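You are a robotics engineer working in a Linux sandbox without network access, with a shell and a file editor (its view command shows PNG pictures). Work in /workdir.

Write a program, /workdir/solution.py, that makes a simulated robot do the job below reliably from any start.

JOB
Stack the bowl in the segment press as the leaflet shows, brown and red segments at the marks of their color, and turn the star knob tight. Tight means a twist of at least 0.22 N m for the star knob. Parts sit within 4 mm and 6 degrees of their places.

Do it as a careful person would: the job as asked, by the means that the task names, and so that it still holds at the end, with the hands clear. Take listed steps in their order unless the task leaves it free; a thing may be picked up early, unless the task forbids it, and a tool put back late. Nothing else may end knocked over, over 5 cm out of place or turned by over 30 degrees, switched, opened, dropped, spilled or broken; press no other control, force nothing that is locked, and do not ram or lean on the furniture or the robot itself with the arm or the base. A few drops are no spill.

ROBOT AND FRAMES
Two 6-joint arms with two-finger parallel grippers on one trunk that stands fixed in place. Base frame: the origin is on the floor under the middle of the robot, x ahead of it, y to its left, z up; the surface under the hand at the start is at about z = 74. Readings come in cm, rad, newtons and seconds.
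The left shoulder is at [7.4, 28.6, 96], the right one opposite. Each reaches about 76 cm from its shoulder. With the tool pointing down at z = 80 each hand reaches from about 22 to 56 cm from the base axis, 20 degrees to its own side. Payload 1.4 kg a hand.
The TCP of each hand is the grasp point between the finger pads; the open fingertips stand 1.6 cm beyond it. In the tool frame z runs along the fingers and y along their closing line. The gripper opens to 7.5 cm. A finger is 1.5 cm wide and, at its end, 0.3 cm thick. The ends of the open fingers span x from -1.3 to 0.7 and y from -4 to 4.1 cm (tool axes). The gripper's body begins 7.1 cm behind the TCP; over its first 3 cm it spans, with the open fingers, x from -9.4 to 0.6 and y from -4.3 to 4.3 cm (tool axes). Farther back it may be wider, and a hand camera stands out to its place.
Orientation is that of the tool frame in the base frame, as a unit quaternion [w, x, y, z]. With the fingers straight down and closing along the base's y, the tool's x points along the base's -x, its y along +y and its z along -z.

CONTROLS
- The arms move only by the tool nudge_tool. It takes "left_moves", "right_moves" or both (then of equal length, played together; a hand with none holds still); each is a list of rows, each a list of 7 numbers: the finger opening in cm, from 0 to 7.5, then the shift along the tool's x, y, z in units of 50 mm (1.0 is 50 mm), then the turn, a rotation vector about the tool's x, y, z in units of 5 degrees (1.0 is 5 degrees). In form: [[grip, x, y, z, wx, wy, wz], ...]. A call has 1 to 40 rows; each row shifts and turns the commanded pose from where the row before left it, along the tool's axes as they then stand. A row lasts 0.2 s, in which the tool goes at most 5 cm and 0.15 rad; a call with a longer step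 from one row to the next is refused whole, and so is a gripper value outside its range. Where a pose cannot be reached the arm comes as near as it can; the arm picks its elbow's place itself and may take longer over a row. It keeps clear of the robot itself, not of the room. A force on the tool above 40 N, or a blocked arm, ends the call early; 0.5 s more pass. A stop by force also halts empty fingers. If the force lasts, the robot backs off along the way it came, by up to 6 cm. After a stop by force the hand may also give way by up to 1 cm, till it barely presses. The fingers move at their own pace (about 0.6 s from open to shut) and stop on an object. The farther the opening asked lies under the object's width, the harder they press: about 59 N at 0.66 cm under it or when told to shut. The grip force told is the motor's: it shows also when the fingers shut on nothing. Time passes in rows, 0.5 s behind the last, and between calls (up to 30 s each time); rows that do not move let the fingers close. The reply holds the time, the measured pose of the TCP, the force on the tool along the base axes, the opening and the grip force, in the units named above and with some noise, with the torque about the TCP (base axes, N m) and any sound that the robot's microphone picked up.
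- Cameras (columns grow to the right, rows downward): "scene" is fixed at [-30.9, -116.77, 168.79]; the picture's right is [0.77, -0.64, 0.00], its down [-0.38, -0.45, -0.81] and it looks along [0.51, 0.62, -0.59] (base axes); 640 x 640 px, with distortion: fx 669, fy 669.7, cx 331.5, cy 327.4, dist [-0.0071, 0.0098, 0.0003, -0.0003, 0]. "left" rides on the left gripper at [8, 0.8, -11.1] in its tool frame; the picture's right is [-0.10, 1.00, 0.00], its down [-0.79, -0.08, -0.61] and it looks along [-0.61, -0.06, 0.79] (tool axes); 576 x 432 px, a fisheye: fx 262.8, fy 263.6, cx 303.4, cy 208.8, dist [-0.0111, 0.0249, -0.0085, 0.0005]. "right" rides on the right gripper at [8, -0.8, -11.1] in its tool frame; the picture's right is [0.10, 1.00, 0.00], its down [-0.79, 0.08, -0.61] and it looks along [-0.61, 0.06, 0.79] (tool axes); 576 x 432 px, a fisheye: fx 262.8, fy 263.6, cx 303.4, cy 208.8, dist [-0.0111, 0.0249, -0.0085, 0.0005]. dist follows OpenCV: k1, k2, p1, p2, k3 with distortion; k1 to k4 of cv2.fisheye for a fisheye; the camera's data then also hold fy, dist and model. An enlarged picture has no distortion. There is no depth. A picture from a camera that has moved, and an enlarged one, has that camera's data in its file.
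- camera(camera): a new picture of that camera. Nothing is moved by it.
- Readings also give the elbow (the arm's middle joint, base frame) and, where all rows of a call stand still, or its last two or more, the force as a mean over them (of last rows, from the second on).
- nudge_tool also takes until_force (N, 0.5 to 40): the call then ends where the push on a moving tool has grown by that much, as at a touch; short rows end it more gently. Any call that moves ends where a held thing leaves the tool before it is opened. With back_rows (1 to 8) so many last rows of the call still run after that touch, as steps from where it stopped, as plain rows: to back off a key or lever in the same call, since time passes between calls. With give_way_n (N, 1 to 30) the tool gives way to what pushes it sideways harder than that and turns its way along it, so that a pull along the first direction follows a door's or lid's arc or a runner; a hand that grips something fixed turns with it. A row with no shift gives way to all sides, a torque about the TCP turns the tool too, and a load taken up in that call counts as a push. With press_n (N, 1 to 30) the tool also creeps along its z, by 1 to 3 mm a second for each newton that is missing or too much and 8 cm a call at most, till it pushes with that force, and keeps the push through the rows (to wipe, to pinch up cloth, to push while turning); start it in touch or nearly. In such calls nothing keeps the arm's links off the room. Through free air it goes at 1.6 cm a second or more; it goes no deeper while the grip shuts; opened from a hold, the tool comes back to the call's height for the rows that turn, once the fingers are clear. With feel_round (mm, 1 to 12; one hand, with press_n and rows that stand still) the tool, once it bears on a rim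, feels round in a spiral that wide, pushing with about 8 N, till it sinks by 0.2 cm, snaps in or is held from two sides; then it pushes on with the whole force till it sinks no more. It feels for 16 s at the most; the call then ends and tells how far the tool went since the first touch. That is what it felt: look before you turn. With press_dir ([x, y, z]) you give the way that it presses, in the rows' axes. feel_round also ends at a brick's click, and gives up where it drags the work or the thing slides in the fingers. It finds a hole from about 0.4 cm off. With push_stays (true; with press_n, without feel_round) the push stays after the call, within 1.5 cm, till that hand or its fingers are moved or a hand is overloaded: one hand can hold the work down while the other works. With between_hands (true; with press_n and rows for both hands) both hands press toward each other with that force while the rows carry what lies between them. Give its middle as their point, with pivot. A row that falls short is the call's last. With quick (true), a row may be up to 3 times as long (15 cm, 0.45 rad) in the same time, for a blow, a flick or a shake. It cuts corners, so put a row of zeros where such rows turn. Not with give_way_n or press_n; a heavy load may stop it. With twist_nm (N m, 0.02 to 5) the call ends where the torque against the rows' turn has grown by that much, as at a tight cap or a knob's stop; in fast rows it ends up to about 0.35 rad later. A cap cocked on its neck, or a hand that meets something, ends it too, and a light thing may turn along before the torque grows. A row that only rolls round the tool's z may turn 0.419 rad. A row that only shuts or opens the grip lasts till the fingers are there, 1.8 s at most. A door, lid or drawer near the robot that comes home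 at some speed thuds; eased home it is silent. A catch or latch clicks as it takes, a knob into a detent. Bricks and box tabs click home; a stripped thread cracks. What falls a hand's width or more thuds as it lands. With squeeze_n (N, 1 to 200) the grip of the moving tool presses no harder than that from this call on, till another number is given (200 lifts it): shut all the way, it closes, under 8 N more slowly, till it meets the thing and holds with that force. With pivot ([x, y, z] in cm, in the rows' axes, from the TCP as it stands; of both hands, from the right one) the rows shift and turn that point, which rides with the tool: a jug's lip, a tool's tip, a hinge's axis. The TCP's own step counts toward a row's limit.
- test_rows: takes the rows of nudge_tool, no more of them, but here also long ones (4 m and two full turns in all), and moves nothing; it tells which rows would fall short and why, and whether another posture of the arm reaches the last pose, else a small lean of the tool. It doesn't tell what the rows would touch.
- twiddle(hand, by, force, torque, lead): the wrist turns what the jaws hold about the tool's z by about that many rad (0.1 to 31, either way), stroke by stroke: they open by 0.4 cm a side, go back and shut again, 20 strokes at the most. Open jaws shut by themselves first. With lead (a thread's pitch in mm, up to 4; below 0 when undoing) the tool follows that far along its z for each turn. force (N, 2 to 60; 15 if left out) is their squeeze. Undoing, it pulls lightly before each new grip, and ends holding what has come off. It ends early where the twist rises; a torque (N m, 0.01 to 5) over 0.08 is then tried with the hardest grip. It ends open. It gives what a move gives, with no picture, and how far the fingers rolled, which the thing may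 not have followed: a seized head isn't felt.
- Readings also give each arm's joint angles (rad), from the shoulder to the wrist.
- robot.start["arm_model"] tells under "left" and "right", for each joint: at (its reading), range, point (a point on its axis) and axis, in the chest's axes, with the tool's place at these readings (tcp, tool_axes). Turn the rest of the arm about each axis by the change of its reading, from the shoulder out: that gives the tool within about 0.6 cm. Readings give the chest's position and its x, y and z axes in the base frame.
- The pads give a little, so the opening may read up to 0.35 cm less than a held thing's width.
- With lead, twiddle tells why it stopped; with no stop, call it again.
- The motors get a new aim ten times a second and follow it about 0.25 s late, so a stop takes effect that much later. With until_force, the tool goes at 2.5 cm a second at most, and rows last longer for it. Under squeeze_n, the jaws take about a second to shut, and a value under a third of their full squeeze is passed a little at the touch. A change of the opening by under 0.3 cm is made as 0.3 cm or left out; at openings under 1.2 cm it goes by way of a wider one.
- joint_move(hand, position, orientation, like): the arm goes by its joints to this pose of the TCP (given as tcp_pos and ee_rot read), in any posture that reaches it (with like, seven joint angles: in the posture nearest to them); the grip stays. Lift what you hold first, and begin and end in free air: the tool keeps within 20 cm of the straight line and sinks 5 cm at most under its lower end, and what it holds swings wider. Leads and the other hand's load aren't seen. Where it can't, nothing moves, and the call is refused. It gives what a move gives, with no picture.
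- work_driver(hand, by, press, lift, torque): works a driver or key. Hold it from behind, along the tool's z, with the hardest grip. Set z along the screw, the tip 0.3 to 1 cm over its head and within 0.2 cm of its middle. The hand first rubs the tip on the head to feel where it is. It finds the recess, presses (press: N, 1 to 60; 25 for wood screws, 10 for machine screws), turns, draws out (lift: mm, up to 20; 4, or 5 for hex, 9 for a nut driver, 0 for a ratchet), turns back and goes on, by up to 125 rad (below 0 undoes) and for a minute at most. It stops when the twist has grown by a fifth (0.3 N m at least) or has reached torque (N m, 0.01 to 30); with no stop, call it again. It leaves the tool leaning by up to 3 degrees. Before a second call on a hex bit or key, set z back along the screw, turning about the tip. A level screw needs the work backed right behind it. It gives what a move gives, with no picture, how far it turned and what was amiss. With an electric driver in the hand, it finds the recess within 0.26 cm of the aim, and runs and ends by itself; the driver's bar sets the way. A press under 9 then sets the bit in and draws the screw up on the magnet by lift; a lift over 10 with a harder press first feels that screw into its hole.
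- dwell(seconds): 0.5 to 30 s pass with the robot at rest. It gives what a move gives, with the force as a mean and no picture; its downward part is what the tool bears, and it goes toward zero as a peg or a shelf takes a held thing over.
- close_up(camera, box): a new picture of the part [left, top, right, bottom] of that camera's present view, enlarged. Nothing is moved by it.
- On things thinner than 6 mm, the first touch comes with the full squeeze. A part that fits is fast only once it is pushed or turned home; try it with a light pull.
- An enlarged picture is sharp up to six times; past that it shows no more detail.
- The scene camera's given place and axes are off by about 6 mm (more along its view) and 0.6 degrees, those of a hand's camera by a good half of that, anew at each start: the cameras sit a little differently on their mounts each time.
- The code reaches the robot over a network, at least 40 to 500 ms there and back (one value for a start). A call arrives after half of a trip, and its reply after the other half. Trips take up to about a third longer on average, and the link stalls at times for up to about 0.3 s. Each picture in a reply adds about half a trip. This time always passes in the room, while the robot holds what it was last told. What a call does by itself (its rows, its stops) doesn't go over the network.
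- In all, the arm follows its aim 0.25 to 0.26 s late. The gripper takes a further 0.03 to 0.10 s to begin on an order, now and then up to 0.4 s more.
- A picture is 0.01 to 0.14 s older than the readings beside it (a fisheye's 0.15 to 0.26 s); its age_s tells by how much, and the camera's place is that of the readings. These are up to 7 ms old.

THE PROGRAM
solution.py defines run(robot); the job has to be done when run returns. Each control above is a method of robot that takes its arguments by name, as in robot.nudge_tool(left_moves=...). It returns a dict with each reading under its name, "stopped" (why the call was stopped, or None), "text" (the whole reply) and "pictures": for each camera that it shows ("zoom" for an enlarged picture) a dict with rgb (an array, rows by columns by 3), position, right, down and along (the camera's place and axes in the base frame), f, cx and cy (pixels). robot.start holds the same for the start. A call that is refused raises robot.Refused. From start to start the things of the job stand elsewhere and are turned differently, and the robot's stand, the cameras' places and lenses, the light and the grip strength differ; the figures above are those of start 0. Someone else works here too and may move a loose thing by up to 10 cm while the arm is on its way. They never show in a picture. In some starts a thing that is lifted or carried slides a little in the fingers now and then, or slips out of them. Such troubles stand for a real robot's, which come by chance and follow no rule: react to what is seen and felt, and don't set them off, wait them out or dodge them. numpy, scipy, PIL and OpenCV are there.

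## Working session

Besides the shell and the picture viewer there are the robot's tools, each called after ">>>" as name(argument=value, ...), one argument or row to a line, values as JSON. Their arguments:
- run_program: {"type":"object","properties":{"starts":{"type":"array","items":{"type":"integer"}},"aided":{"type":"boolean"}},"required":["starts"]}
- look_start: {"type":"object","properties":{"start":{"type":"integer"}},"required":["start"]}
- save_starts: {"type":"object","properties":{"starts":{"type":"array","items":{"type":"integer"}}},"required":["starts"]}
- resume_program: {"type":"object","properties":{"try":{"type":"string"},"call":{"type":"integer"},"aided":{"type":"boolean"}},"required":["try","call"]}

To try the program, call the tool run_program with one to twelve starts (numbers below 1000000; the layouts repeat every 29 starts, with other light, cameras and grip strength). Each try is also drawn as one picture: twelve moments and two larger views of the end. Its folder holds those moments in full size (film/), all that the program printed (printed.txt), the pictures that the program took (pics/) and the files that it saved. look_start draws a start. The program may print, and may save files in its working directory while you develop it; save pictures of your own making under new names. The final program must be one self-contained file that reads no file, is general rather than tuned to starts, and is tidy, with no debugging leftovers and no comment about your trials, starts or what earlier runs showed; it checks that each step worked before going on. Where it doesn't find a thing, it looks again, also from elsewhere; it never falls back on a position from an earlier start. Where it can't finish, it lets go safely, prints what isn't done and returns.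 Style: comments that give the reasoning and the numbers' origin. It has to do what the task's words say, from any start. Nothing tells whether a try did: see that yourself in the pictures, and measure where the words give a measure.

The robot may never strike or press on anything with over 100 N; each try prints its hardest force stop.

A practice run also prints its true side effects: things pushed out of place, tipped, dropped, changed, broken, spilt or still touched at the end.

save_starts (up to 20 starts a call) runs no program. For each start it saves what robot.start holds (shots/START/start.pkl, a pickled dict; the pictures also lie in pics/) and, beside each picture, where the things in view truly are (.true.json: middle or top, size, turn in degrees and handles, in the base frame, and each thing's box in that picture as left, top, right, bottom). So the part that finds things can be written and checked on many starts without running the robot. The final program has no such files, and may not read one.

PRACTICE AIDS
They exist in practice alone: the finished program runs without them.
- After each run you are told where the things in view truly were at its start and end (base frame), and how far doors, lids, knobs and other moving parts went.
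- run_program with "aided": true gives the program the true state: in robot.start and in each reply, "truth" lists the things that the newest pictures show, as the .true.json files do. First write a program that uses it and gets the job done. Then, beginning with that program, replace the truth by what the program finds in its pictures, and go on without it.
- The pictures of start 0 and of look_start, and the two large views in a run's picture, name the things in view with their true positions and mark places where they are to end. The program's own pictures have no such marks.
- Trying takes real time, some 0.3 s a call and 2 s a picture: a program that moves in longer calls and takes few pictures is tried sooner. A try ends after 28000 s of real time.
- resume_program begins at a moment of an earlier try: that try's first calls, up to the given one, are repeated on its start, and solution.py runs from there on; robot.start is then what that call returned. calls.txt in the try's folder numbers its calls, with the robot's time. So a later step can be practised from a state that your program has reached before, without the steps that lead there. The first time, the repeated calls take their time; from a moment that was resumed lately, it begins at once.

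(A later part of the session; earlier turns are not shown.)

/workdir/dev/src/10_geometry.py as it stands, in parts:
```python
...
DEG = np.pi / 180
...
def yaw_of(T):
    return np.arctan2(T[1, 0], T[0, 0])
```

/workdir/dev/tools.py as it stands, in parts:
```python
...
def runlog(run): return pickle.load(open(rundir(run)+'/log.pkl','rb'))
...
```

View /workdir/runs/017_start3/film.png

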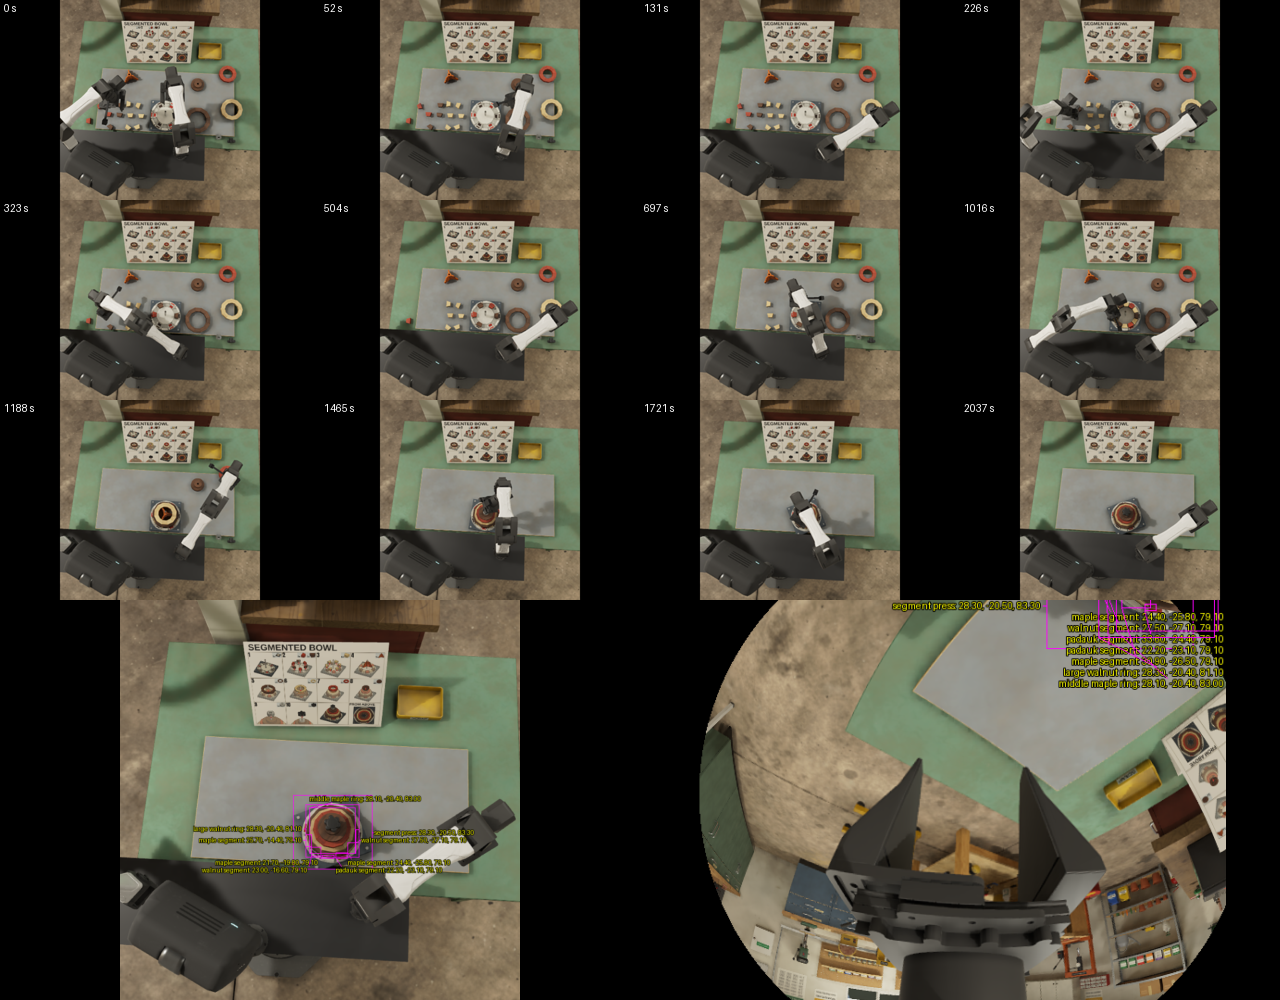

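```bash
cd /workdir/runs; grep -nE "PLAN|!!|press|PRESS|HUNT|FAILED|SLIP|ASIDE|REVIEW" 017_start3/trace.txt | cut -c1-170 | head -120
```

```text
3:  93.0 z21 press [ 28.3 -20.1  75.5] 89.62 board [ 38.  -20.2] [20.3 43.7]
5:  93.0 z21 PLAN [call 45] walnut segment [27.1  8.7 76.4] t0 lean 0 pinch 0 right -> seat 180 effort 0 lean 0 cost 10 cpu 34 wall 187
17: 176.8 z29 PLAN [call 73] walnut segment [33.4  9.  77.3] t1 lean 6 pinch 0 right -> seat -60 effort 0 lean 5 cost 10 cpu 36 wall 244
21: 195.6 z31 REPLAN False
25: 205.8 z33 PLAN [call 89] padauk segment [27.1 15.8 77.1] t1 lean 9 pinch 0 left -> seat 0 effort 0 lean 10 cost 11 cpu 38 wall 272
39: 254.3 z45 PLAN [call 121] walnut segment [30.7  9.6 77. ] t1 lean 1 pinch 0 right -> seat -60 effort 0 lean 0 cost 10 cpu 39 wall 320
51: 297.0 z53 PLAN [call 146] padauk segment [32.  21.4 76.5] t1 lean 34 pinch 0 right -> seat -120 effort 0 lean 35 cost 17 cpu 41 wall 357
54: 315.2 z55 REPLAN False
58: 329.4 z57 PLAN [call 162] padauk segment [29.4 12.4 77. ] t2 lean 2 pinch 0 right -> seat -120 effort 0 lean 0 cost 10 cpu 42 wall 388
90: 388.4 z80 PLAN [call 218] walnut segment [19.3 13.4 76.5] t1 lean 31 pinch 0 left -> [23.3 11.4] t15 effort 1 lean 15 cost 26 cpu 46 wall 463
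93: 400.1 z81 PICK FAILED 4.22
94: 400.1 z81 PLAN [call 221] walnut segment [19.3 13.5 76.4] t1 lean 36 pinch 0 left -> [23.3 11.4] t20 effort 1 lean 15 cost 27 cpu 47 wall 472
99: 420.6 z85 PLAN [call 236] walnut segment [23.4 12.  76.6] t1 lean 1 pinch 0 right -> seat 60 effort 0 lean 0 cost 10 cpu 47 wall 491
105: 444.4 z88 REPLAN True
109: 457.2 z90 PLAN [call 254] walnut segment [23.4 11.4 76.9] t1 lean 1 pinch 0 right -> seat 60 effort 0 lean 0 cost 10 cpu 51 wall 524
124: 493.9 z102 PLAN [call 284] padauk segment [22.9 29.2 75.3] t1 lean 15 pinch 0 left -> [29.3 12.9] t0 effort 1 lean 15 cost 23 cpu 55 wall 565
126: 508.7 z103 PICK FAILED 4.22
127: 508.7 z103 PLAN [call 288] padauk segment [22.2 28.2 75.2] t2 lean 22 pinch 0 left -> [29.3 12.9] t5 effort 1 lean 15 cost 24 cpu 56 wall 575
131: 528.9 z107 PLAN [call 303] padauk segment [29.2 12.8 76.5] t0 lean 5 pinch 0 right -> seat 120 effort 0 lean 5 cost 10 cpu 56 wall 592
137: 552.0 z110 REPLAN True
141: 563.4 z112 PLAN [call 321] padauk segment [29.4 12.7 76.9] t0 lean 5 pinch 0 right -> seat 120 effort 0 lean 5 cost 10 cpu 60 wall 624
153: 608.2 z120 PLAN [call 348] maple segment [26.9 -4.8 76.6] t0 lean 0 pinch 0 right -> seat -150 effort 0 lean 0 cost 10 cpu 63 wall 669
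165: 650.2 z128 PLAN [call 372] maple segment [33.8 -2.4 76.8] t1 lean 1 pinch 0 right -> seat -90 effort 0 lean 0 cost 10 cpu 66 wall 709
198: 712.2 z151 PLAN [call 427] maple segment [34.3  3.5 76.7] t0 lean 0 pinch 0 right -> seat 90 effort 0 lean 0 cost 10 cpu 70 wall 796
216: 752.1 z162 PLAN [call 458] maple segment [27.2  1.8 76.9] t3 lean 3 pinch 0 right -> seat 150 effort 0 lean 5 cost 10 cpu 72 wall 838
246: 816.8 z183 PLAN [call 510] maple segment [20.  -3.  76.9] t1 lean 50 pinch 2 left -> [27.7 -2.1] t20 effort 1 lean 30 cost 48 cpu 76 wall 922
248: 832.8 z184 PICK FAILED 5.2
249: 832.8 z184 PLAN [call 514] maple segment [19.1  2.5 76.7] t2 lean 30 pinch 0 left -> [29.2 -2.1] t20 effort 1 lean 10 cost 26 cpu 78 wall 931
253: 871.2 z188 PLAN [call 530] maple segment [28.4 -1.7 76.8] t0 lean 0 pinch 0 right -> seat -30 effort 0 lean 0 cost 10 cpu 79 wall 960
296: 949.7 z218 PLAN [call 599] maple segment [20.1 -3.1 76.8] t1 lean 50 pinch 2 left -> [29.2 -2.1] t20 effort 1 lean 30 cost 48 cpu 84 wall 1056
300: 985.8 z222 PLAN [call 616] maple segment [29.4 -2.  76.5] t1 lean 5 pinch 0 left -> seat 30 effort 0 lean 5 cost 10 cpu 85 wall 1081
315:1027.9 z233 PLAN [call 648] spider [51.7  3.9 78.9] t0 lean 30 pinch 1 right -> seat 60 effort 0 lean 30 cost 15 cpu 86 wall 1122
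330:1080.3 z242 PLAN [call 678] walnut ring [ 26.7 -40.6  76.6] t1 lean 1 pinch 0 right -> seat 0 effort 0 lean 0 cost 10 cpu 88 wall 1184
344:1128.5 z253 PLAN [call 706] maple ring [ 34.4 -61.6  77. ] t1 lean 9 pinch 0 right -> seat 0 effort 0 lean 10 cost 11 cpu 91 wall 1233
356:1165.5 z262 REVIEW padauk ring
358:1176.9 z263 PLAN [call 732] padauk ring [ 57.7 -59.1  76.5] t1 lean 15 pinch 7 right -> [32.2  0.9] t0 effort 2 lean 14 cost 35 cpu 98 wall 1283
363:1207.4 z267 PLAN [call 750] padauk ring [31.9  0.8 76.8] t0 lean 10 pinch 1 right -> seat 0 effort 0 lean 10 cost 13 cpu 98 wall 1313
377:1246.6 z276 PLAN [call 775] base disc [ 49.7 -39.6  77.3] t1 lean 1 pinch 0 right -> seat 0 effort 0 lean 0 cost 10 cpu 100 wall 1356
392:1292.4 z289 PLAN [call 811] washer [ 17.2 -53.9  75.7] t48 lean 26 pinch 0 right -> seat 0 effort 0 lean 25 cost 14 cpu 102 wall 1418
407:1334.4 z302 PLAN [call 842] star knob [ 15.2 -61.4  76.5] t89 lean 16 pinch 1 right -> [35.2 -2.2] t57 effort 2 lean 18 cost 33 cpu 114 wall 1519
412:1374.0 z306 PLAN [call 856] star knob [35.  -2.1 77.3] t47 lean 42 pinch 1 right -> seat 0 effort 0 lean 5 cost 17 cpu 116 wall 1552
427:1434.5 z318    press right 0.62 511 [-0.6  6.   1.2 -0.  -0.3  5.8]
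430:1448.5 z319    PRESS NOT SEEN
432:1451.1 z320    PRESS NOT SEEN
435:1452.8 z321    PRESS NOT SEEN
438:1454.6 z322    PRESS NOT SEEN
441:1456.4 z323    PRESS NOT SEEN
444:1458.3 z324    PRESS NOT SEEN
447:1460.0 z325    PRESS NOT SEEN
450:1462.1 z326    PRESS NOT SEEN
455:1466.2 z327    PRESS NOT SEEN
458:1466.2 z328    PRESS NOT SEEN
460:1469.2 z328    !! nudge_tool stops so far: 1, the hardest at 40 N stopped in row 31 (right hand): the force on the tool passed its limit at 40 N (the readings are fro
462:1477.6 z329    PRESS NOT SEEN
465:1486.5 z330    press right 0.72 120 [ 7.1 -2.8 -0.3 -0.1 -0.1  0.7]
467:1490.4 z331    PRESS NOT SEEN
470:1492.3 z332    PRESS NOT SEEN
472:1494.3 z333    PRESS NOT SEEN
475:1496.2 z334    PRESS NOT SEEN
478:1497.6 z335    PRESS NOT SEEN
482:1499.9 z336    PRESS NOT SEEN
484:1513.1 z337    PRESS NOT SEEN
487:1525.6 z338    PRESS NOT SEEN
488:1528.5 z339    PRESS NOT SEEN
490:1531.0 z340    PRESS NOT SEEN
492:1532.5 z341    PRESS NOT SEEN
494:1534.0 z342    PRESS NOT SEEN
496:1535.5 z343    PRESS NOT SEEN
498:1537.2 z344    PRESS NOT SEEN
500:1538.7 z345    PRESS NOT SEEN
504:1541.2 z346    PRESS NOT SEEN
507:1554.1 z347    PRESS NOT SEEN
510:1566.9 z348    PRESS NOT SEEN
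511:1568.8 z349    PRESS NOT SEEN
513:1570.4 z350    PRESS NOT SEEN
515:1571.9 z351    PRESS NOT SEEN
517:1573.3 z352    PRESS NOT SEEN
519:1574.8 z353    PRESS NOT SEEN
521:1576.5 z354    PRESS NOT SEEN
523:1578.2 z355    PRESS NOT SEEN
526:1580.4 z356    PRESS NOT SEEN
530:1606.3 z358 REPLAN True
533:1619.7 z360 PLAN [call 993] star knob [36.3 -8.3 77.5] t90 lean 15 pinch 1 left -> [35.2 -3.6] t57 effort 2 lean 18 cost 30 cpu 139 wall 2110
536:1641.5 z361 PICK FAILED 5.51
537:1641.5 z361 PLAN [call 996] star knob [35.5 -5.5 76.8] t1 lean 1 pinch 0 right -> seat 0 effort 0 lean 0 cost 10 cpu 139 wall 2122
548:1691.3 z371    press right 0.43 692 [ 4.2  3.7  1.4  0.1 -0.1 -0.1]
551:1704.5 z372    press right 0.48 359 [ 3.   0.3  0.9 -0.1 -0.1 -0.1]
552:1708.1 z373    press right 0.49 681 [ 4.2  1.5  1.  -0.  -0.1 -0.1]
554:1710.2 z374    press right 0.51 684 [ 3.4  1.3  0.6 -0.1 -0.2 -0.1]
556:1712.4 z375    press right 0.49 663 [ 2.6  0.6  0.8  0.1 -0.2 -0. ]
558:1714.3 z376    press right 0.49 643 [ 2.8  0.6  1.   0.1 -0.2 -0.1]
560:1716.1 z377    press right 0.48 639 [ 2.4  0.5  1.3  0.1  0.1 -0.1]
564:1720.6 z378    press right 0.48 639 [ 1.9  0.4  1.   0.1 -0.1 -0.2]
566:1720.6 z379    press right 0.49 640 [ 1.8  0.4  0.9  0.1 -0.1 -0.1]
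568:1735.4 z380    press right 0.47 648 [ 2.5  2.8  1.2  0.1 -0.3 -0.1]
570:1746.4 z381    press right 0.44 672 [ 2.4  0.   0.6 -0.1 -0.3  0. ]
572:1770.6 z382    press right 0.44 663 [ 2.4  0.   0.6 -0.1 -0.3 -0.1]
574:1796.6 z383    press right 0.43 661 [ 1.7 -0.3  0.8 -0.1 -0.2 -0.1]
576:1821.1 z384    press right 0.43 660 [ 1.9 -0.   1.  -0.1 -0.2 -0.2]
578:1848.3 z385    press right 0.45 351 [ 1.3 -0.   0.6 -0.2 -0.2 -0. ]
580:1877.4 z386    press right 0.44 692 [ 1.7  0.4  0.7 -0.2 -0.3 -0. ]
582:1904.7 z387    press right 0.45 693 [ 1.2 -0.2  0.6 -0.2 -0.2 -0.1]
584:1933.8 z388    press right 0.44 682 [ 1.5  0.   0.8 -0.2 -0.3 -0. ]
586:1962.9 z389    press right 0.44 685 [ 1.8 -0.   0.9 -0.2 -0.3  0.1]
587:1966.9 z389    !! nudge_tool stops so far: 1, the hardest at 40 N stopped in row 11 (right hand): the torque grew by the amount asked
589:1974.9 z390    press right 0.46 380 [ 0.1 -0.6  0.6 -0.1 -0.1  0.1]
591:1999.9 z391    press right 0.44 675 [ 1.8  0.1  0.8 -0.1 -0.2 -0.1]
592:2004.0 z391    !! nudge_tool stops so far: 1, the hardest at 40 N stopped in row 3 (right hand): the torque grew by the amount asked
594:2010.1 z392    press right 0.46 382 [ 0.  -0.3  0.7 -0.2  0.  -0. ]
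595:2016.6 z392    !! nudge_tool stops so far: 1, the hardest at 40 N stopped in row 19 (right hand): the torque grew by the amount asked
597:2027.5 z393    press right 0.46 440 [ 0.8  1.   0.9 -0.1  0.  -0. ]
```

```bash
cd /workdir/runs; sed -n 412,470p 017_start3/trace.txt | cut -c1-190
```

```text
1374.0 z306 PLAN [call 856] star knob [35.  -2.1 77.3] t47 lean 42 pinch 1 right -> seat 0 effort 0 lean 5 cost 17 cpu 116 wall 1552
1383.2 z307    refit TARGET star knob [35.  -2.1 77.3] 0.75 [-0.5  0.3  2.  -0.1  0.1  0.3]
1383.2 z307    level right 3.3 3.27
1393.4 z308    held 0.67 326 [ 1.4 -0.  -1.5  1.2  2.1  1. ] open 4.62
1403.4 z310 gate [ -0.4   1.3 -10.3  -0.1   0.1  -0.4]
1405.1 z311 gate [-0.6  0.5 -5.2 -0.1 -0.2  0.4]
1406.5 z312 gate [-1.   0.5 -2.6 -0.2 -0.1  0.2]
1408.0 z313 gate [ 0.2  0.9  1.2 -0.1 -0.2  0.2]
1409.5 z314 gate [ 0.8 -0.7  1.1 -0.5 -0.5  0.1]
1411.0 z315 gate [ 0.7 -0.2  0.4 -0.6 -0.3 -0.1]
1412.5 z316 gate [ 0.6  0.1  0.  -0.6 -0.2 -0.3]
1414.0 z316   step [-0.3 -0.3 -2.  -0.7  0.2 -0.3] [5.4 3.5 1.8]
1416.0 z316   step [ 0.1  0.1 -0.5 -0.8 -0.  -0.5] [-3.1  0.4  3.8]
1416.0 z317 down [ 0.1  0.1 -0.4 -0.7 -0.1 -0.4]
1434.5 z318    held 0.38 268 [-1.2  6.4 -2.2  0.2 35.7  0.4] open 4.25
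1434.5 z318    press right 0.62 511 [-0.6  6.   1.2 -0.  -0.3  5.8]
1434.5 z318 thread [ -4.9  -5.6  -4.6 -31.9 -10.   16.5]
1448.5 z319    held 0.48 271 [ 1.9 -1.4 -0.1  1.6  2.9  0.7] open 4.25
1448.5 z319    PRESS NOT SEEN
1451.1 z320    held 0.47 261 [-0. -0.  0. -0.  0. -0.] open 4.25
1451.1 z320    PRESS NOT SEEN
1451.1 z320 gate [ -1.9   1.7 -11.4   1.5   0.5   1.6]
1452.8 z321    held 0.46 261 [-0.  0. -0.  0. -0. -0.] open 4.25
1452.8 z321    PRESS NOT SEEN
1452.8 z321 gate [ 0.3  0.2 -5.6  0.9  0.1  1.7]
1454.6 z322    held 0.45 261 [ 0.  0.  0.  0. -0. -0.] open 4.25
1454.6 z322    PRESS NOT SEEN
1454.6 z322 gate [ 0.4 -0.1 -2.1  1.  -0.6  1.8]
1456.4 z323    held 0.47 261 [-0.  0.  0.  0.  0. -0.] open 4.25
1456.4 z323    PRESS NOT SEEN
1456.4 z323 gate [ 0.  -0.8 -0.3  0.8 -0.6  1.3]
1458.3 z324    held 0.47 261 [-0.  0.  0.  0.  0.  0.] open 4.25
1458.3 z324    PRESS NOT SEEN
1458.3 z324 gate [-1.  -0.6  0.2  0.7 -0.2  1.1]
1460.0 z325    held 0.45 261 [ 0. -0. -0.  0. -0. -0.] open 4.25
1460.0 z325    PRESS NOT SEEN
1460.0 z325 gate [ 0.8  1.   1.5  1.1 -0.2  0.9]
1462.1 z326    held 0.45 261 [ 0. -0. -0.  0.  0.  0.] open 4.25
1462.1 z326    PRESS NOT SEEN
1462.1 z326 gate [-1.2 -0.4  0.2  0.8  0.6  1.1]
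1465.0 z326   step [-1.2 -0.2 -1.7  0.7 -0.2  1.1] [-0.3  0.8  2.9]
1466.2 z326   step [-0.9 -0.3 -1.6  0.8 -0.2  1.1] [0.1 0.1 5.2]
1466.2 z327    held 0.47 261 [-0. -0.  0.  0.  0.  0.] open 4.25
1466.2 z327    PRESS NOT SEEN
1466.2 z327   stall [-0.9 -0.3 -1.6  0.8 -0.2  1.1] [-1.1 -0.4  0. ]
1466.2 z328    held 0.46 261 [-0. -0.  0.  0.  0.  0.] open 4.25
1466.2 z328    PRESS NOT SEEN
1466.2 z328 down [-0.9 -0.3 -1.6  0.8 -0.2  1.1]
1469.2 z328    !! nudge_tool stops so far: 1, the hardest at 40 N stopped in row 31 (right hand): the force on the tool passed its limit at 40 N (the readings are from after the stop)
1477.6 z329    held 0.38 262 [ 0.  0. -0.  0. -0.  0.] open 4.22
1477.6 z329    PRESS NOT SEEN
1477.6 z329 thread [-4.9 -8.1 -4.3 -0.6  1.5 -8. ]
1486.5 z330    held 0.59 204 [-0.6 -7.1  5.2 -3.4 16.7 -3. ] open 4.22
1486.5 z330    press right 0.72 120 [ 7.1 -2.8 -0.3 -0.1 -0.1  0.7]
1490.4 z331    held 0.4 205 [-0. -0. -0. -0. -0. -0.] open 4.22
1490.4 z331    PRESS NOT SEEN
1490.4 z331 gate [-0.7  0.4 -5.9  8.4  0.9  7.3]
1492.3 z332    held 0.43 205 [-0.  0. -0.  0.  0.  0.] open 4.22
1492.3 z332    PRESS NOT SEEN
```

```bash
cd /workdir/runs; for s in 7 9 11; do echo == $s; awk '/PLAN.*star knob/{f=1} f' 017_start$s/trace.txt | grep -vE "  step|gate|refit" | cut -c1-170 | tail -40; done
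```

```text
== 7
1314.0 z325 PLAN [call 885] star knob [ 32.8 -13.   76.7] t0 lean 5 pinch 0 left -> seat 0 effort 0 lean 5 cost 10 cpu 87 wall 1594
1330.8 z327    held 0.63 349 [ 1.4  0.  -0.9  1.6  3.9  1.7] open 4.24
1349.3 z335 down [-0.3 -0.8  0.2 -0.1  0.1  0.3]
1362.9 z336    held 0.71 349 [ 1.3  0.2 -0.3 -0.9  2.5  1.1] open 4.24
1362.9 z336 thread [-0.8 -1.3  0.8 -1.6  0.5 22.5]
1392.8 z337 stroke [  0.1   0.3 168.8] True False False 4.68
1417.8 z338 stroke [  0.1   0.3 168. ] True False False 4.26
1446.0 z339 stroke [  0.1   0.2 167.1] True False False 4.71
1468.1 z340 stroke [  0.    0.1 166.4] True False False 4.29
1495.0 z341 stroke [  0.2   0.1 165.3] True False False 4.71
1518.5 z342 stroke [  0.    0.3 164.5] True False False 4.26
1541.9 z343 stroke [  0.2   0.2 163.5] True False False 4.68
1571.2 z344 stroke [  0.    0.3 162.8] True False False 4.24
1583.2 z345    !! nudge_tool stopped in row 16 (left hand): the torque grew by the amount asked
1592.3 z345 stroke [  0.1   0.1 161.9] True True False 4.68
1613.9 z346 stroke [  0.2  -0.3 162. ] True False False 4.19
1622.1 z347    !! nudge_tool stopped in row 4 (left hand): the torque grew by the amount asked
1624.9 z347 stroke [  0.1   0.1 161.5] True True False 4.26
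1647.2 z348 stroke [  0.3  -0.4 162.1] True False False 4.21
1655.8 z349    !! nudge_tool stopped in row 4 (left hand): the torque grew by the amount asked
1658.0 z349 stroke [  0.1   0.1 161.5] True True False 4.68
1668.8 z350    !! nudge_tool stopped in row 12 (left hand): the torque grew by the amount asked
1674.2 z350 stroke [  0.3  -0.4 162. ] True False True 4.21
1677.3 z351 knob at [  0.2  -0.1 163.1]
1682.2 z351 END cpu 93.22 wall 2349.07
== 9
1253.4 z282 PLAN [call 779] star knob [ 29.1 -13.8  75.9] t47 lean 27 pinch 0 right -> [32.9 14.7] t10 effort 1 lean 15 cost 25 cpu 82 wall 1515
1266.7 z283 PICK FAILED 6.11
1266.7 z283 PLAN [call 782] star knob [ 28.9 -13.3  75.7] t48 lean 18 pinch 1 right -> [32.9 14.7] t10 effort 1 lean 20 cost 27 cpu 84 wall 1524
1280.2 z285    held 0.79 329 [ 0.7  0.1  0.8 -0.   3.8  0.3] open 4.62
1285.8 z286    held 0.81 341 [ 0.6 -0.2 -1.3  0.9 -2.1  0.6] open 4.62
1292.6 z287 PLAN [call 796] star knob [32.2 14.9 77. ] t1 lean 1 pinch 0 left -> seat 0 effort 0 lean 0 cost 10 cpu 85 wall 1546
1320.1 z289    held 0.66 350 [ 1.  -0.   0.2  0.4  1.2 -0.5] open 4.22
1340.2 z296 down [-0.2 -0.3 -0.4 -0.3 -0.6  0.4]
1354.6 z297    held 0.73 346 [ 1.1  0.3 -0.  -0.5  2.4  2.3] open 4.22
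1354.6 z297    press left 0.46 359 [-0.4  1.6  1.1 -0.2  0.  -3.5]
1354.6 z297 thread [-0.3 -0.9  0.2 -1.5  0.6 17.6]
1383.1 z298 stroke [  0.1   0.  169.1] True False False 4.68
1407.0 z299 stroke [  0.   -0.1 168.3] True False False 4.28
1435.7 z300 stroke [  0.1   0.1 167.3] True False False 4.68
1464.0 z301 stroke [  0.    0.1 166.6] True False False 4.28
1491.8 z302 stroke [  0.2   0.2 165.5] True False False 4.68
1521.5 z303 stroke [  0.1  -0.  164.6] True False False 4.28
1521.5 z303    !! nudge_tool 
1547.4 z304 stroke [  0.3   0.  163.9] True False False 4.68
1574.2 z305 stroke [  0.2  -0.2 162.9] True False False 4.25
1586.5 z306    !! nudge_tool stopped in row 16 (left hand): the torque grew by the amount asked
1595.6 z306 stroke [  0.1  -0.3 161.8] True True False 4.65
1620.6 z307 stroke [  0.1  -0.1 162.4] True False False 4.19
1629.4 z308    !! nudge_tool stopped in row 4 (left hand): the torque grew by the amount asked
1632.7 z308 stroke [  0.2   0.1 161.6] True True False 4.25
1654.1 z309 stroke [  0.2  -0.4 162.1] True False False 4.22
1663.1 z310    !! nudge_tool stopped in row 4 (left hand): the torque grew by the amount asked
1665.6 z310 stroke [  0.    0.1 161.7] True True False 4.65
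1676.7 z311    !! nudge_tool stopped in row 12 (left hand): the torque grew by the amount asked
1682.7 z311 stroke [  0.1  -0.3 162. ] True False True 4.19
1686.0 z312 knob at [  0.1  -0.2 163.2]
1691.1 z312 END cpu 91.57 wall 2454.81
== 11
 983.7 z263 PLAN [call 698] star knob [ 26.1 -62.1  75.8] t52 lean 47 pinch 1 right -> seat 0 effort 0 lean 5 cost 18 cpu 70 wall 1170
 991.3 z264    level right 2.02 2.01
1003.4 z265    held 0.65 335 [-0.6  0.   1.1  0.4  3.1 -0.1] open 4.62
1018.1 z270 down [-0.5  0.6  0.1  0.6 -0.4  0.1]
1030.4 z271 thread [-0.3  0.2  0.7  0.3 -0.1 28. ]
1058.3 z272 stroke [ -0.5  -0.7 168.9] True False False 4.29
1084.8 z273 stroke [ -0.3  -0.8 168.1] True False False 4.69
1107.4 z274 stroke [ -0.4  -0.8 167.1] True False False 4.28
1130.9 z275 stroke [ -0.3  -0.6 166.2] True False False 4.67
1152.9 z276 stroke [ -0.3  -0.6 165.5] True False False 4.39
1180.7 z277 stroke [ -0.3  -0.8 164.5] True False False 4.64
1208.2 z278 stroke [ -0.4  -0.6 163.6] True False False 4.26
1234.3 z279 stroke [ -0.2  -0.7 162.7] True False False 4.67
1245.7 z280    !! nudge_tool stopped in row 17 (right hand): the torque grew by the amount asked
1256.2 z280 stroke [ -0.4  -0.5 162. ] True True False 4.26
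1265.6 z281    !! nudge_tool stopped in row 13 (right hand): the torque grew by the amount asked
1271.2 z281 stroke [ -0.4   0.2 161.7] True False True 4.2
1274.3 z282 knob at [  0.2  -0.2 162.9]
1281.8 z282 END cpu 76.08 wall 1817.0
```

```bash
cd /workdir/dev; cat > t_knob.py <<'E'
import sys; from offline import *
np.set_printoptions(suppress=True,linewidth=200,precision=2)
run=sys.argv[1]; t0=float(sys.argv[2]); L=runlog(run); views={}
t=0
for l in L:
    if l['what']=='view': views[l['zoom']]=l; t=l['t']
    if l['what']=='play': t=l['t']
    if t<t0: continue
    if l['what']=='fit' and l['kind']=='press':
        v=views[l['zoom']]; T=v['pose']@l['pose']; print(f"   z{l['zoom']} press",T[:3,3],round(yaw_of(T)/DEG,1),round(l['match'],2))
    if l['what']=='play' and (l['options'] or l['grip']<1):
        print(f"{l['t']:.1f}",len(l['aims']),'J6',round(l['before']['read'][5],2),'->',round(l['read'][5],2),'lag',((l['aim']-l['read'])*1000).round(),'F',l['force'],'T',np.array(l['torque']),l['opening'],l['options'],(l['stopped'] or '')[-30:])
E
python3 t_knob.py 17_7 1345 | cut -c1-210 | (head -22; echo ...; tail -36)
```

```text
1345.2 3 J6 1.48 -> 1.48 lag [  5.  25.   7. -23. -20.  13.] F [-1.49  0.91  2.12] T [ 0.08  0.1  -0.12] 4.24 {} 
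   z333 press [38.8  29.85 75.41] 89.8 0.77
1347.0 4 J6 1.48 -> 1.48 lag [  5. -23.   5. -20.  15.  15.] F [4.98 1.81 0.24] T [-0.12  0.04 -0.07] 4.24 {} 
   z334 press [38.81 29.87 75.41] 89.7 0.75
1349.3 7 J6 1.48 -> 1.47 lag [  5. -22.   9. -21.  12.  -8.] F [7.94 1.76 1.29] T [-0.11  0.07  0.08] 4.24 {} 
   z335 press [38.84 29.83 75.41] 89.7 0.78
1351.8 8 J6 1.47 -> 1.63 lag [ -9. -23.  14. -12. -29. 114.] F [8.49 2.73 1.16] T [ 0.1   0.04 -1.06] 4.24 {} 
1362.9 49 J6 1.63 -> -1.69 lag [ -7. -26.  14. -32. -10. -15.] F [ 7.49 -3.16  1.19] T [0.25 0.04 0.1 ] 4.24 {} 
   z336 press [38.67 29.72 75.42] 93.7 0.68
   z337 press [38.77 29.81 75.47] 93.8 0.76
1377.5 1 J6 1.74 -> 1.74 lag [  5.  21.  10. -13.  14.  13.] F [0.58 1.08 3.23] T [-0.1   0.08 -0.05] 4.68 {'squeeze_n': 12} 
1392.8 42 J6 1.74 -> -1.7 lag [ -5. -30.  16. -22. -14. -19.] F [ 7.08 -1.87  0.49] T [ 0.08 -0.11  0.11] 4.68 {'twist_nm': 0.15} 
   z338 press [38.8  29.82 75.47] 93.8 0.76
1405.3 1 J6 1.73 -> 1.74 lag [  6.  19.  15. -21. -16.  12.] F [-0.28  1.14  3.36] T [-0.01  0.09 -0.05] 4.39 {'squeeze_n': 12} 
1417.8 42 J6 1.74 -> -1.71 lag [ -4. -22.  18. -25. -15.  -9.] F [ 8.3  -1.77  2.19] T [0.08 0.18 0.08] 4.26 {'twist_nm': 0.15} 
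   z339 press [38.81 29.77 75.45] 93.8 0.77
1429.8 1 J6 1.73 -> 1.73 lag [  5.  18. -16.  12. -15.  15.] F [-7.22  0.22 -1.47] T [-0.06 -0.15 -0.04] 4.71 {'squeeze_n': 12} 
1446.0 42 J6 1.73 -> -1.7 lag [ -9. -24.  22. -26. -13. -17.] F [ 7.93 -1.38  2.35] T [0.1  0.05 0.1 ] 4.71 {'twist_nm': 0.15} 
   z340 press [38.75 29.79 75.48] 93.8 0.77
1458.0 1 J6 1.73 -> 1.73 lag [  9. -23.  19. -25. -20.  16.] F [5.63 1.92 1.21] T [-0.04  0.15 -0.05] 4.32 {'squeeze_n': 12} 
1468.1 42 J6 1.73 -> -1.71 lag [ -8. -19.  16. -25. -12. -11.] F [ 5.04 -2.18  1.2 ] T [ 0.03 -0.16  0.14] 4.29 {'twist_nm': 0.15} 
   z341 press [38.78 29.8  75.46] 93.6 0.76
...
 press [38.61 29.74 75.42] 93.6 0.74
1634.3 1 J6 0.55 -> 0.55 lag [ -9.  20.  14. -19.  17. -14.] F [-0.34 -1.43  3.71] T [0.17 0.04 0.08] 4.21 {'squeeze_n': 40} 
1647.2 42 J6 0.55 -> 0.19 lag [  9.  20. -19.  13.  17. -57.] F [-8.51  0.27 -2.53] T [-0.08 -0.12  0.5 ] 4.21 {'twist_nm': 0.35} 
   z349 press [38.8  29.75 75.46] 93.7 0.76
1655.8 1 J6 1.74 -> 1.75 lag [  1. -23. -23.  20.  15.   7.] F [-0.59  0.74 -3.32] T [-0.12 -0.2   0.02] 4.65 {'squeeze_n': 12} 
1658.0 42 J6 1.75 -> 1.63 lag [-0. -1.  2. -3. -0. -4.] F [-1.2  0.4 -0.3] T [ 0.02 -0.19  0.01] 4.68 {'twist_nm': 0.15} d pose is now the measured one
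   z350 press [38.6  29.77 75.42] 93.7 0.74
1668.8 1 J6 1.16 -> 1.16 lag [  7.  18. -20.  15.  17.  11.] F [-7.5  -0.27 -0.79] T [-0.11 -0.21  0.  ] 4.21 {'squeeze_n': 40} 
1674.2 43 J6 1.16 -> 1.12 lag [-0.  0. -0.  0.  0. -0.] F [ 0.4  0.4 -0.5] T [-0.11 -0.28  0.01] 4.21 {'twist_nm': 0.35} d pose is now the measured one
   z351 press [38.68 29.66 75.35] 93.6 0.77
```

```bash
cd /workdir/runs; for s in 0 3 4 5 7 9 11 15 17 25; do echo == $s; grep -E "HUNT|  -> |SLIPPED|SET ASIDE|NO ROUTE|!!" 017_start$s/trace.txt | grep -v "torque grew" | grep -vE "effort" | cut -c1-150 | head -24; done
```

```text
== 0
== 3
 444.4 z87    NO ROUTE right [23.5 11.9 83. ] [ 22.4 -17.   85.1]
 552.0 z109    NO ROUTE right [29.7 13.  83.2] [ 22.5 -23.8  85.6]
1469.2 z328    !! nudge_tool stops so far: 1, the hardest at 40 N stopped in row 31 (right hand): the force on the tool passed its limit at 40 N (the 
== 4
== 5
1015.6 z196    NO ROUTE right [ 32.8 -19.9  88.9] [ 39.9 -42.3  82.4]
1015.6 z196    NO ROUTE right [ 32.8 -19.9  88.9] [ 39.9 -42.3  82.4]
1015.6 z196    NO ROUTE right [ 32.8 -19.9  88.9] [ 39.9 -42.3  82.4]
1015.6 z196    NO ROUTE right [ 32.8 -19.9  88.9] [ 39.9 -42.3  82.4]
1015.6 z196    NO ROUTE right [ 32.8 -19.9  88.9] [ 39.9 -42.3  82.4]
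1015.6 z196    NO ROUTE right [ 32.8 -19.9  88.9] [ 20.9 -50.6 104.5]
1015.6 z196    NO ROUTE right [ 32.8 -19.9  88.9] [ 20.9 -50.6 104.5]
== 7
== 9
1521.5 z303    !! nudge_tool 
== 11
== 15
 982.1 z208   -> False
 982.1 z208 SET ASIDE
 997.7 z208 HUNT padauk ring [37.9  7.6 77.8] False
1010.4 z209   -> [38.1  7.6 76.6]
== 17
 414.1 z93    !! nudge_tool stopped in row 6 (left hand): the held thing left the tool
 417.9 z93 SLIPPED 0.0 [39.8 26.  80.3]
 420.8 z93 HUNT padauk segment [39.6 25.2 79.4] False
 425.8 z94   -> [39.5 25.6 75.4]
 439.5 z95    !! nudge_tool stopped in row 5 (left hand): the held thing left the tool
 443.1 z95 SLIPPED 0.0 [40.1 25.8 80.6]
 446.1 z95 HUNT padauk segment [39.9 25.1 79.7] False
 451.7 z96   -> [39.1 25.4 75.5]
 465.8 z97    !! nudge_tool stopped in row 5 (left hand): the held thing left the tool
 469.6 z97 SLIPPED 0.0 [39.5 25.6 80.8]
 472.1 z97 HUNT padauk segment [39.3 24.7 79.8] False
 477.2 z98   -> [38.9 24.5 75.4]
 595.6 z113    !! nudge_tool 
 596.6 z113    !! nudge_tool 
 598.0 z113    !! nudge_tool 
 599.6 z113    !! nudge_tool 
 607.1 z113    !! nudge_tool 
 616.6 z113    !! nudge_tool 
 625.6 z113    !! nudge_tool 
 628.0 z113    !! nudge_tool 
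== 25
 302.3 z59    NO ROUTE right [27.2 12.4 83.3] [ 23.4 -18.9  85.3]
 326.0 z64    NO ROUTE right [28.  11.8 83.2] [ 23.4 -18.7  85.1]
 400.4 z87    NO ROUTE right [ 23.3 -18.9  84.9] [ 21.5 -50.8 104.1]
 400.4 z87    NO ROUTE right [ 23.3 -18.9  84.9] [ 21.5 -50.8 104.1]
 400.4 z87    NO ROUTE right [ 23.3 -18.9  84.9] [ 21.5 -50.8 104.1]
 400.4 z87    NO ROUTE right [ 23.3 -18.9  84.9] [ 21.5 -50.8 104.1]
 400.4 z87    NO ROUTE right [ 23.3 -18.9  84.9] [ 21.5 -50.8 104.1]
 400.4 z87    NO ROUTE right [ 23.3 -18.9  84.9] [ 21.5 -50.8 104.1]
 400.4 z87    NO ROUTE right [ 23.3 -18.9  84.9] [ 21.5 -50.8 104.1]
```

```bash
cd /workdir/runs; grep -vE "  step|gate" 017_start5/trace.txt | tail -32 | cut -c1-200; echo; grep -vE "  step" 017_start25/trace.txt | sed -n '/ 26[0-9]\.[0-9] z/,$p' | head -70 | cut -c1-200
```

```text
 884.5 z172    held 0.91 106 [-1.4 -0.1  0.8  0.2 -0.5 -0. ] open 2.3
 900.1 z174    refit TARGET maple segment [31.  -5.3 76.6] 0.95 [ 0.5  1.4  1.8 -0.1  1.   0.6]
 900.1 z174 PLAN [call 479] maple segment [31.  -5.1 76.8] t1 lean 1 pinch 0 right -> seat -30 effort 0 lean 0 cost 10 cpu 62 wall 995
 917.2 z175    refit TARGET maple segment [31.  -5.1 76.8] 0.96 [ 3.   2.4 -0.5  0.3 -0.8  0.7]
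 929.6 z176    held 0.91 122 [-0.9 -0.   1.   0.5 -0.6  0.4] open 2.3
 956.6 z185 down [-0.2  0.4 -0.3 -0.1 -0.2  0.1]
 961.1 z186 LEFT maple segment [ 0.5 -0.  -0.   0.   0.   0.1] 0.89 92
 961.1 z186 PLAN [call 515] spider [58.5 -2.  79.2] t0 lean 35 pinch 1 right -> seat 60 effort 0 lean 35 cost 18 cpu 64 wall 1049
 971.6 z187    refit TARGET spider [58.5 -2.  79.2] 0.82 [-2.9 -3.3  1.8  0.2 -0.4  0.4]
 971.6 z187    level right 3.3 3.23
 985.9 z188    held 0.72 426 [ 1.4  0.1 -0.8  0.3  0.3  0.3] open 0.55
1004.9 z194 down [ 0.7 -0.7  4.   0.7 -0.4  0.2]
1011.1 z195 seat [-0.5 -0.1  0.2  0.8 -0.4 -0.2] [-4.2  1.1  8.1]
1015.6 z196 LEFT spider [-0.   0.3  0.1  0.2  0.1 -0. ] 0.76 427
1015.6 z196 PLAN [call 545] walnut ring [ 33.5 -42.1  76.7] t0 lean 0 pinch 0 right -> seat 0 effort 0 lean 0 cost 10 cpu 66 wall 1113
1015.6 z196    NO ROUTE right [ 32.8 -19.9  88.9] [ 39.9 -42.3  82.4]
1015.6 z196 PICK FAILED 3.14
1015.6 z196 PLAN [call 545] walnut ring [ 33.5 -42.1  76.7] t0 lean 0 pinch 0 right -> seat 0 effort 0 lean 0 cost 10 cpu 68 wall 1115
1015.6 z196    NO ROUTE right [ 32.8 -19.9  88.9] [ 39.9 -42.3  82.4]
1015.6 z196 PICK FAILED 3.14
1015.6 z196 PLAN [call 545] walnut ring [ 33.5 -42.1  76.7] t0 lean 0 pinch 0 right -> seat 0 effort 0 lean 0 cost 10 cpu 70 wall 1117
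1015.6 z196    NO ROUTE right [ 32.8 -19.9  88.9] [ 39.9 -42.3  82.4]
1015.6 z196 PICK FAILED 3.14
1015.6 z196 PLAN [call 545] walnut ring [ 33.5 -42.1  76.7] t0 lean 0 pinch 0 right -> seat 0 effort 0 lean 0 cost 10 cpu 72 wall 1120
1015.6 z196    NO ROUTE right [ 32.8 -19.9  88.9] [ 39.9 -42.3  82.4]
1015.6 z196 PICK FAILED 3.14
1015.6 z196 PLAN [call 545] walnut ring [ 33.5 -42.1  76.7] t0 lean 0 pinch 0 right -> seat 0 effort 0 lean 0 cost 10 cpu 74 wall 1122
1015.6 z196    NO ROUTE right [ 32.8 -19.9  88.9] [ 39.9 -42.3  82.4]
1015.6 z196 PICK FAILED 3.14
1015.6 z196    NO ROUTE right [ 32.8 -19.9  88.9] [ 20.9 -50.6 104.5]
1015.6 z196    NO ROUTE right [ 32.8 -19.9  88.9] [ 20.9 -50.6 104.5]
1015.6 z196 END cpu 80.38 wall 1128.2

 261.1 z54    refit TARGET walnut segment [37.8  9.4 77.1] 0.94 [ 8.2 -4.9 -6.8 -0.3 -0.2  0.5]
 261.1 z54    level left -2.19 -2.07
 270.5 z55    held 0.85 122 [-2.6 -0.1  0.7  0.3 -0.6 -0.2] open 2.3
 279.8 z57    refit TARGET walnut segment [27.8 11.9 76.6] 0.98 [ 0.5  2.3 -1.3  0.5  0.4 -0.8]
 279.8 z57 PLAN [call 153] walnut segment [27.8 12.1 76.5] t1 lean 1 pinch 0 right -> seat 180 effort 0 lean 0 cost 10 cpu 46 wall 365
 292.6 z58    refit TARGET walnut segment [27.8 12.1 76.5] 0.98 [-6.8  2.4  7.5  0.4  0.   0.1]
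 292.6 z58    level right 6.03 5.44
 302.3 z59    held 0.95 107 [-1.8  0.2  0.5 -0.2 -0.3  0.2] open 2.3
 302.3 z59    NO ROUTE right [27.2 12.4 83.3] [ 23.4 -18.9  85.3]
 302.3 z60    held 0.95 108 [-0.  -0.   0.1  0.   0.   0.1] open 2.3
 302.3 z60 REPLAN True
 302.3 z60   -> right -> [27.9 11.9] t0 effort 1 lean 0
 314.1 z62    refit TARGET walnut segment [27.7 11.7 76.6] 0.99 [ 1.3  0.6  6.   0.8  0.3 -0.3]
 314.1 z62    level right 5.78 5.09
 314.1 z62 PLAN [call 171] walnut segment [27.8 11.8 77.1] t1 lean 1 pinch 0 right -> seat 180 effort 0 lean 0 cost 10 cpu 51 wall 396
 315.7 z63    refit TARGET walnut segment [27.8 11.8 77.1] 0.98 [-0.9  0.3  0.   0.4  0.   0.2]
 315.7 z63    level right 5.04 4.47
 326.0 z64    held 0.84 122 [-0.3  0.2  0.4  0.  -0.1  0.2] open 2.31
 326.0 z64    NO ROUTE right [28.  11.8 83.2] [ 23.4 -18.7  85.1]
 326.0 z65    held 0.83 122 [ 0.   0.  -0.1 -0.  -0.  -0.1] open 2.31
 326.0 z65 REPLAN True
 326.0 z65   -> right -> [27.9 11.9] t0 effort 1 lean 0
 338.3 z67    refit TARGET walnut segment [27.8 12.2 76.6] 0.98 [0.7 0.2 5.2 0.7 0.2 0. ]
 338.3 z67    level right 5.01 4.51
 338.3 z67 PLAN [call 188] walnut segment [27.9 12.2 77.1] t1 lean 1 pinch 0 right -> seat 180 effort 0 lean 0 cost 10 cpu 55 wall 423
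 339.8 z68    refit TARGET walnut segment [27.9 12.2 77.1] 0.98 [-0.5 -0.4  0.3  0.4  0.   0.3]
 339.8 z68    level right 4.69 4.29
 350.9 z69    held 0.91 113 [-1.2  0.2  0.4 -0.1 -0.2  0.4] open 2.3
 368.8 z71 gate [  0.5  -0.3 -10.   -0.2   0.   -0.2]
 370.4 z72 gate [ 0.5 -0.6 -6.1 -0.1 -0.2 -0. ]
 371.8 z73 gate [-0.4 -0.2 -3.4  0.3 -0.2  0.1]
 375.6 z74   stall [ 0.5  1.3 -6.5  1.3  0.2 -0.2] [0.7 1.7 0. ]
 377.8 z75   stall [ 0.4  1.4 -6.5  1.4  0.2 -0.2] [1.2 3.6 0. ]
 379.2 z76   stall [ 0.3  1.4 -6.5  1.4  0.2 -0.2] [1.1 3.8 0. ]
 380.6 z77   stall [ 0.3  1.4 -6.6  1.4  0.2 -0.1] [1.  3.9 0. ]
 380.6 z78 down [ 0.3  1.4 -6.5  1.4  0.2 -0.2]
 385.4 z80 gate [  0.4  -0.3 -10.4   0.   -0.1  -0.3]
 386.8 z81 gate [ 0.3  0.3 -5.8  0.3 -0.4  0.1]
 388.2 z82 gate [ 0.7  0.5 -1.9  0.2 -0.4  0.2]
 389.6 z83 gate [ 0.8  0.6  1.4  0.1 -0.4  0.2]
 391.2 z84 gate [-0.4 -0.4 -0.3 -0.4  0.   0.2]
 392.8 z85 gate [-0.  -0.1  0.1 -0.2 -0.1  0.3]
 397.0 z86 down [-0.  -0.8  1.8 -1.  -0.1  0.1]
 400.4 z87 LEFT walnut segment [-0.1  0.6  0.2  0.2  0.  -0.5] 0.87 93
 400.4 z87 PLAN [call 239] padauk segment [40.2 14.6 76.5] t1 lean 1 pinch 0 left -> [27.9 11.9] t0 effort 1 lean 0 cost 22 cpu 60 wall 510
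 400.4 z87    NO ROUTE right [ 23.3 -18.9  84.9] [ 21.5 -50.8 104.1]
 400.4 z87 PICK FAILED 4.9
 400.4 z87 PLAN [call 239] padauk segment [40.2 14.6 76.5] t1 lean 1 pinch 0 left -> [27.9 11.9] t0 effort 1 lean 0 cost 22 cpu 63 wall 514
 400.4 z87    NO ROUTE right [ 23.3 -18.9  84.9] [ 21.5 -50.8 104.1]
 400.4 z87 PICK FAILED 4.9
 400.4 z87 PLAN [call 239] padauk segment [40.2 14.6 76.5] t1 lean 1 pinch 0 left -> [27.9 11.9] t0 effort 1 lean 0 cost 22 cpu 66 wall 517
 400.4 z87    NO ROUTE right [ 23.3 -18.9  84.9] [ 21.5 -50.8 104.1]
 400.4 z87 PICK FAILED 4.9
 400.4 z87 PLAN [call 239] padauk segment [40.2 14.6 76.5] t1 lean 1 pinch 0 left -> [27.9 11.9] t0 effort 1 lean 0 cost 22 cpu 69 wall 520
 400.4 z87    NO ROUTE right [ 23.3 -18.9  84.9] [ 21.5 -50.8 104.1]
 400.4 z87 PICK FAILED 4.9
 400.4 z87 PLAN [call 239] padauk segment [40.2 14.6 76.5] t1 lean 1 pinch 0 left -> [27.9 11.9] t0 effort 1 lean 0 cost 22 cpu 73 wall 524
 400.4 z87    NO ROUTE right [ 23.3 -18.9  84.9] [ 21.5 -50.8 104.1]
 400.4 z87 PICK FAILED 4.9
 400.4 z87    NO ROUTE right [ 23.3 -18.9  84.9] [ 21.5 -50.8 104.1]
 400.4 z87    NO ROUTE right [ 23.3 -18.9  84.9] [ 21.5 -50.8 104.1]
 400.4 z87 END cpu 77.78 wall 528.85
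```

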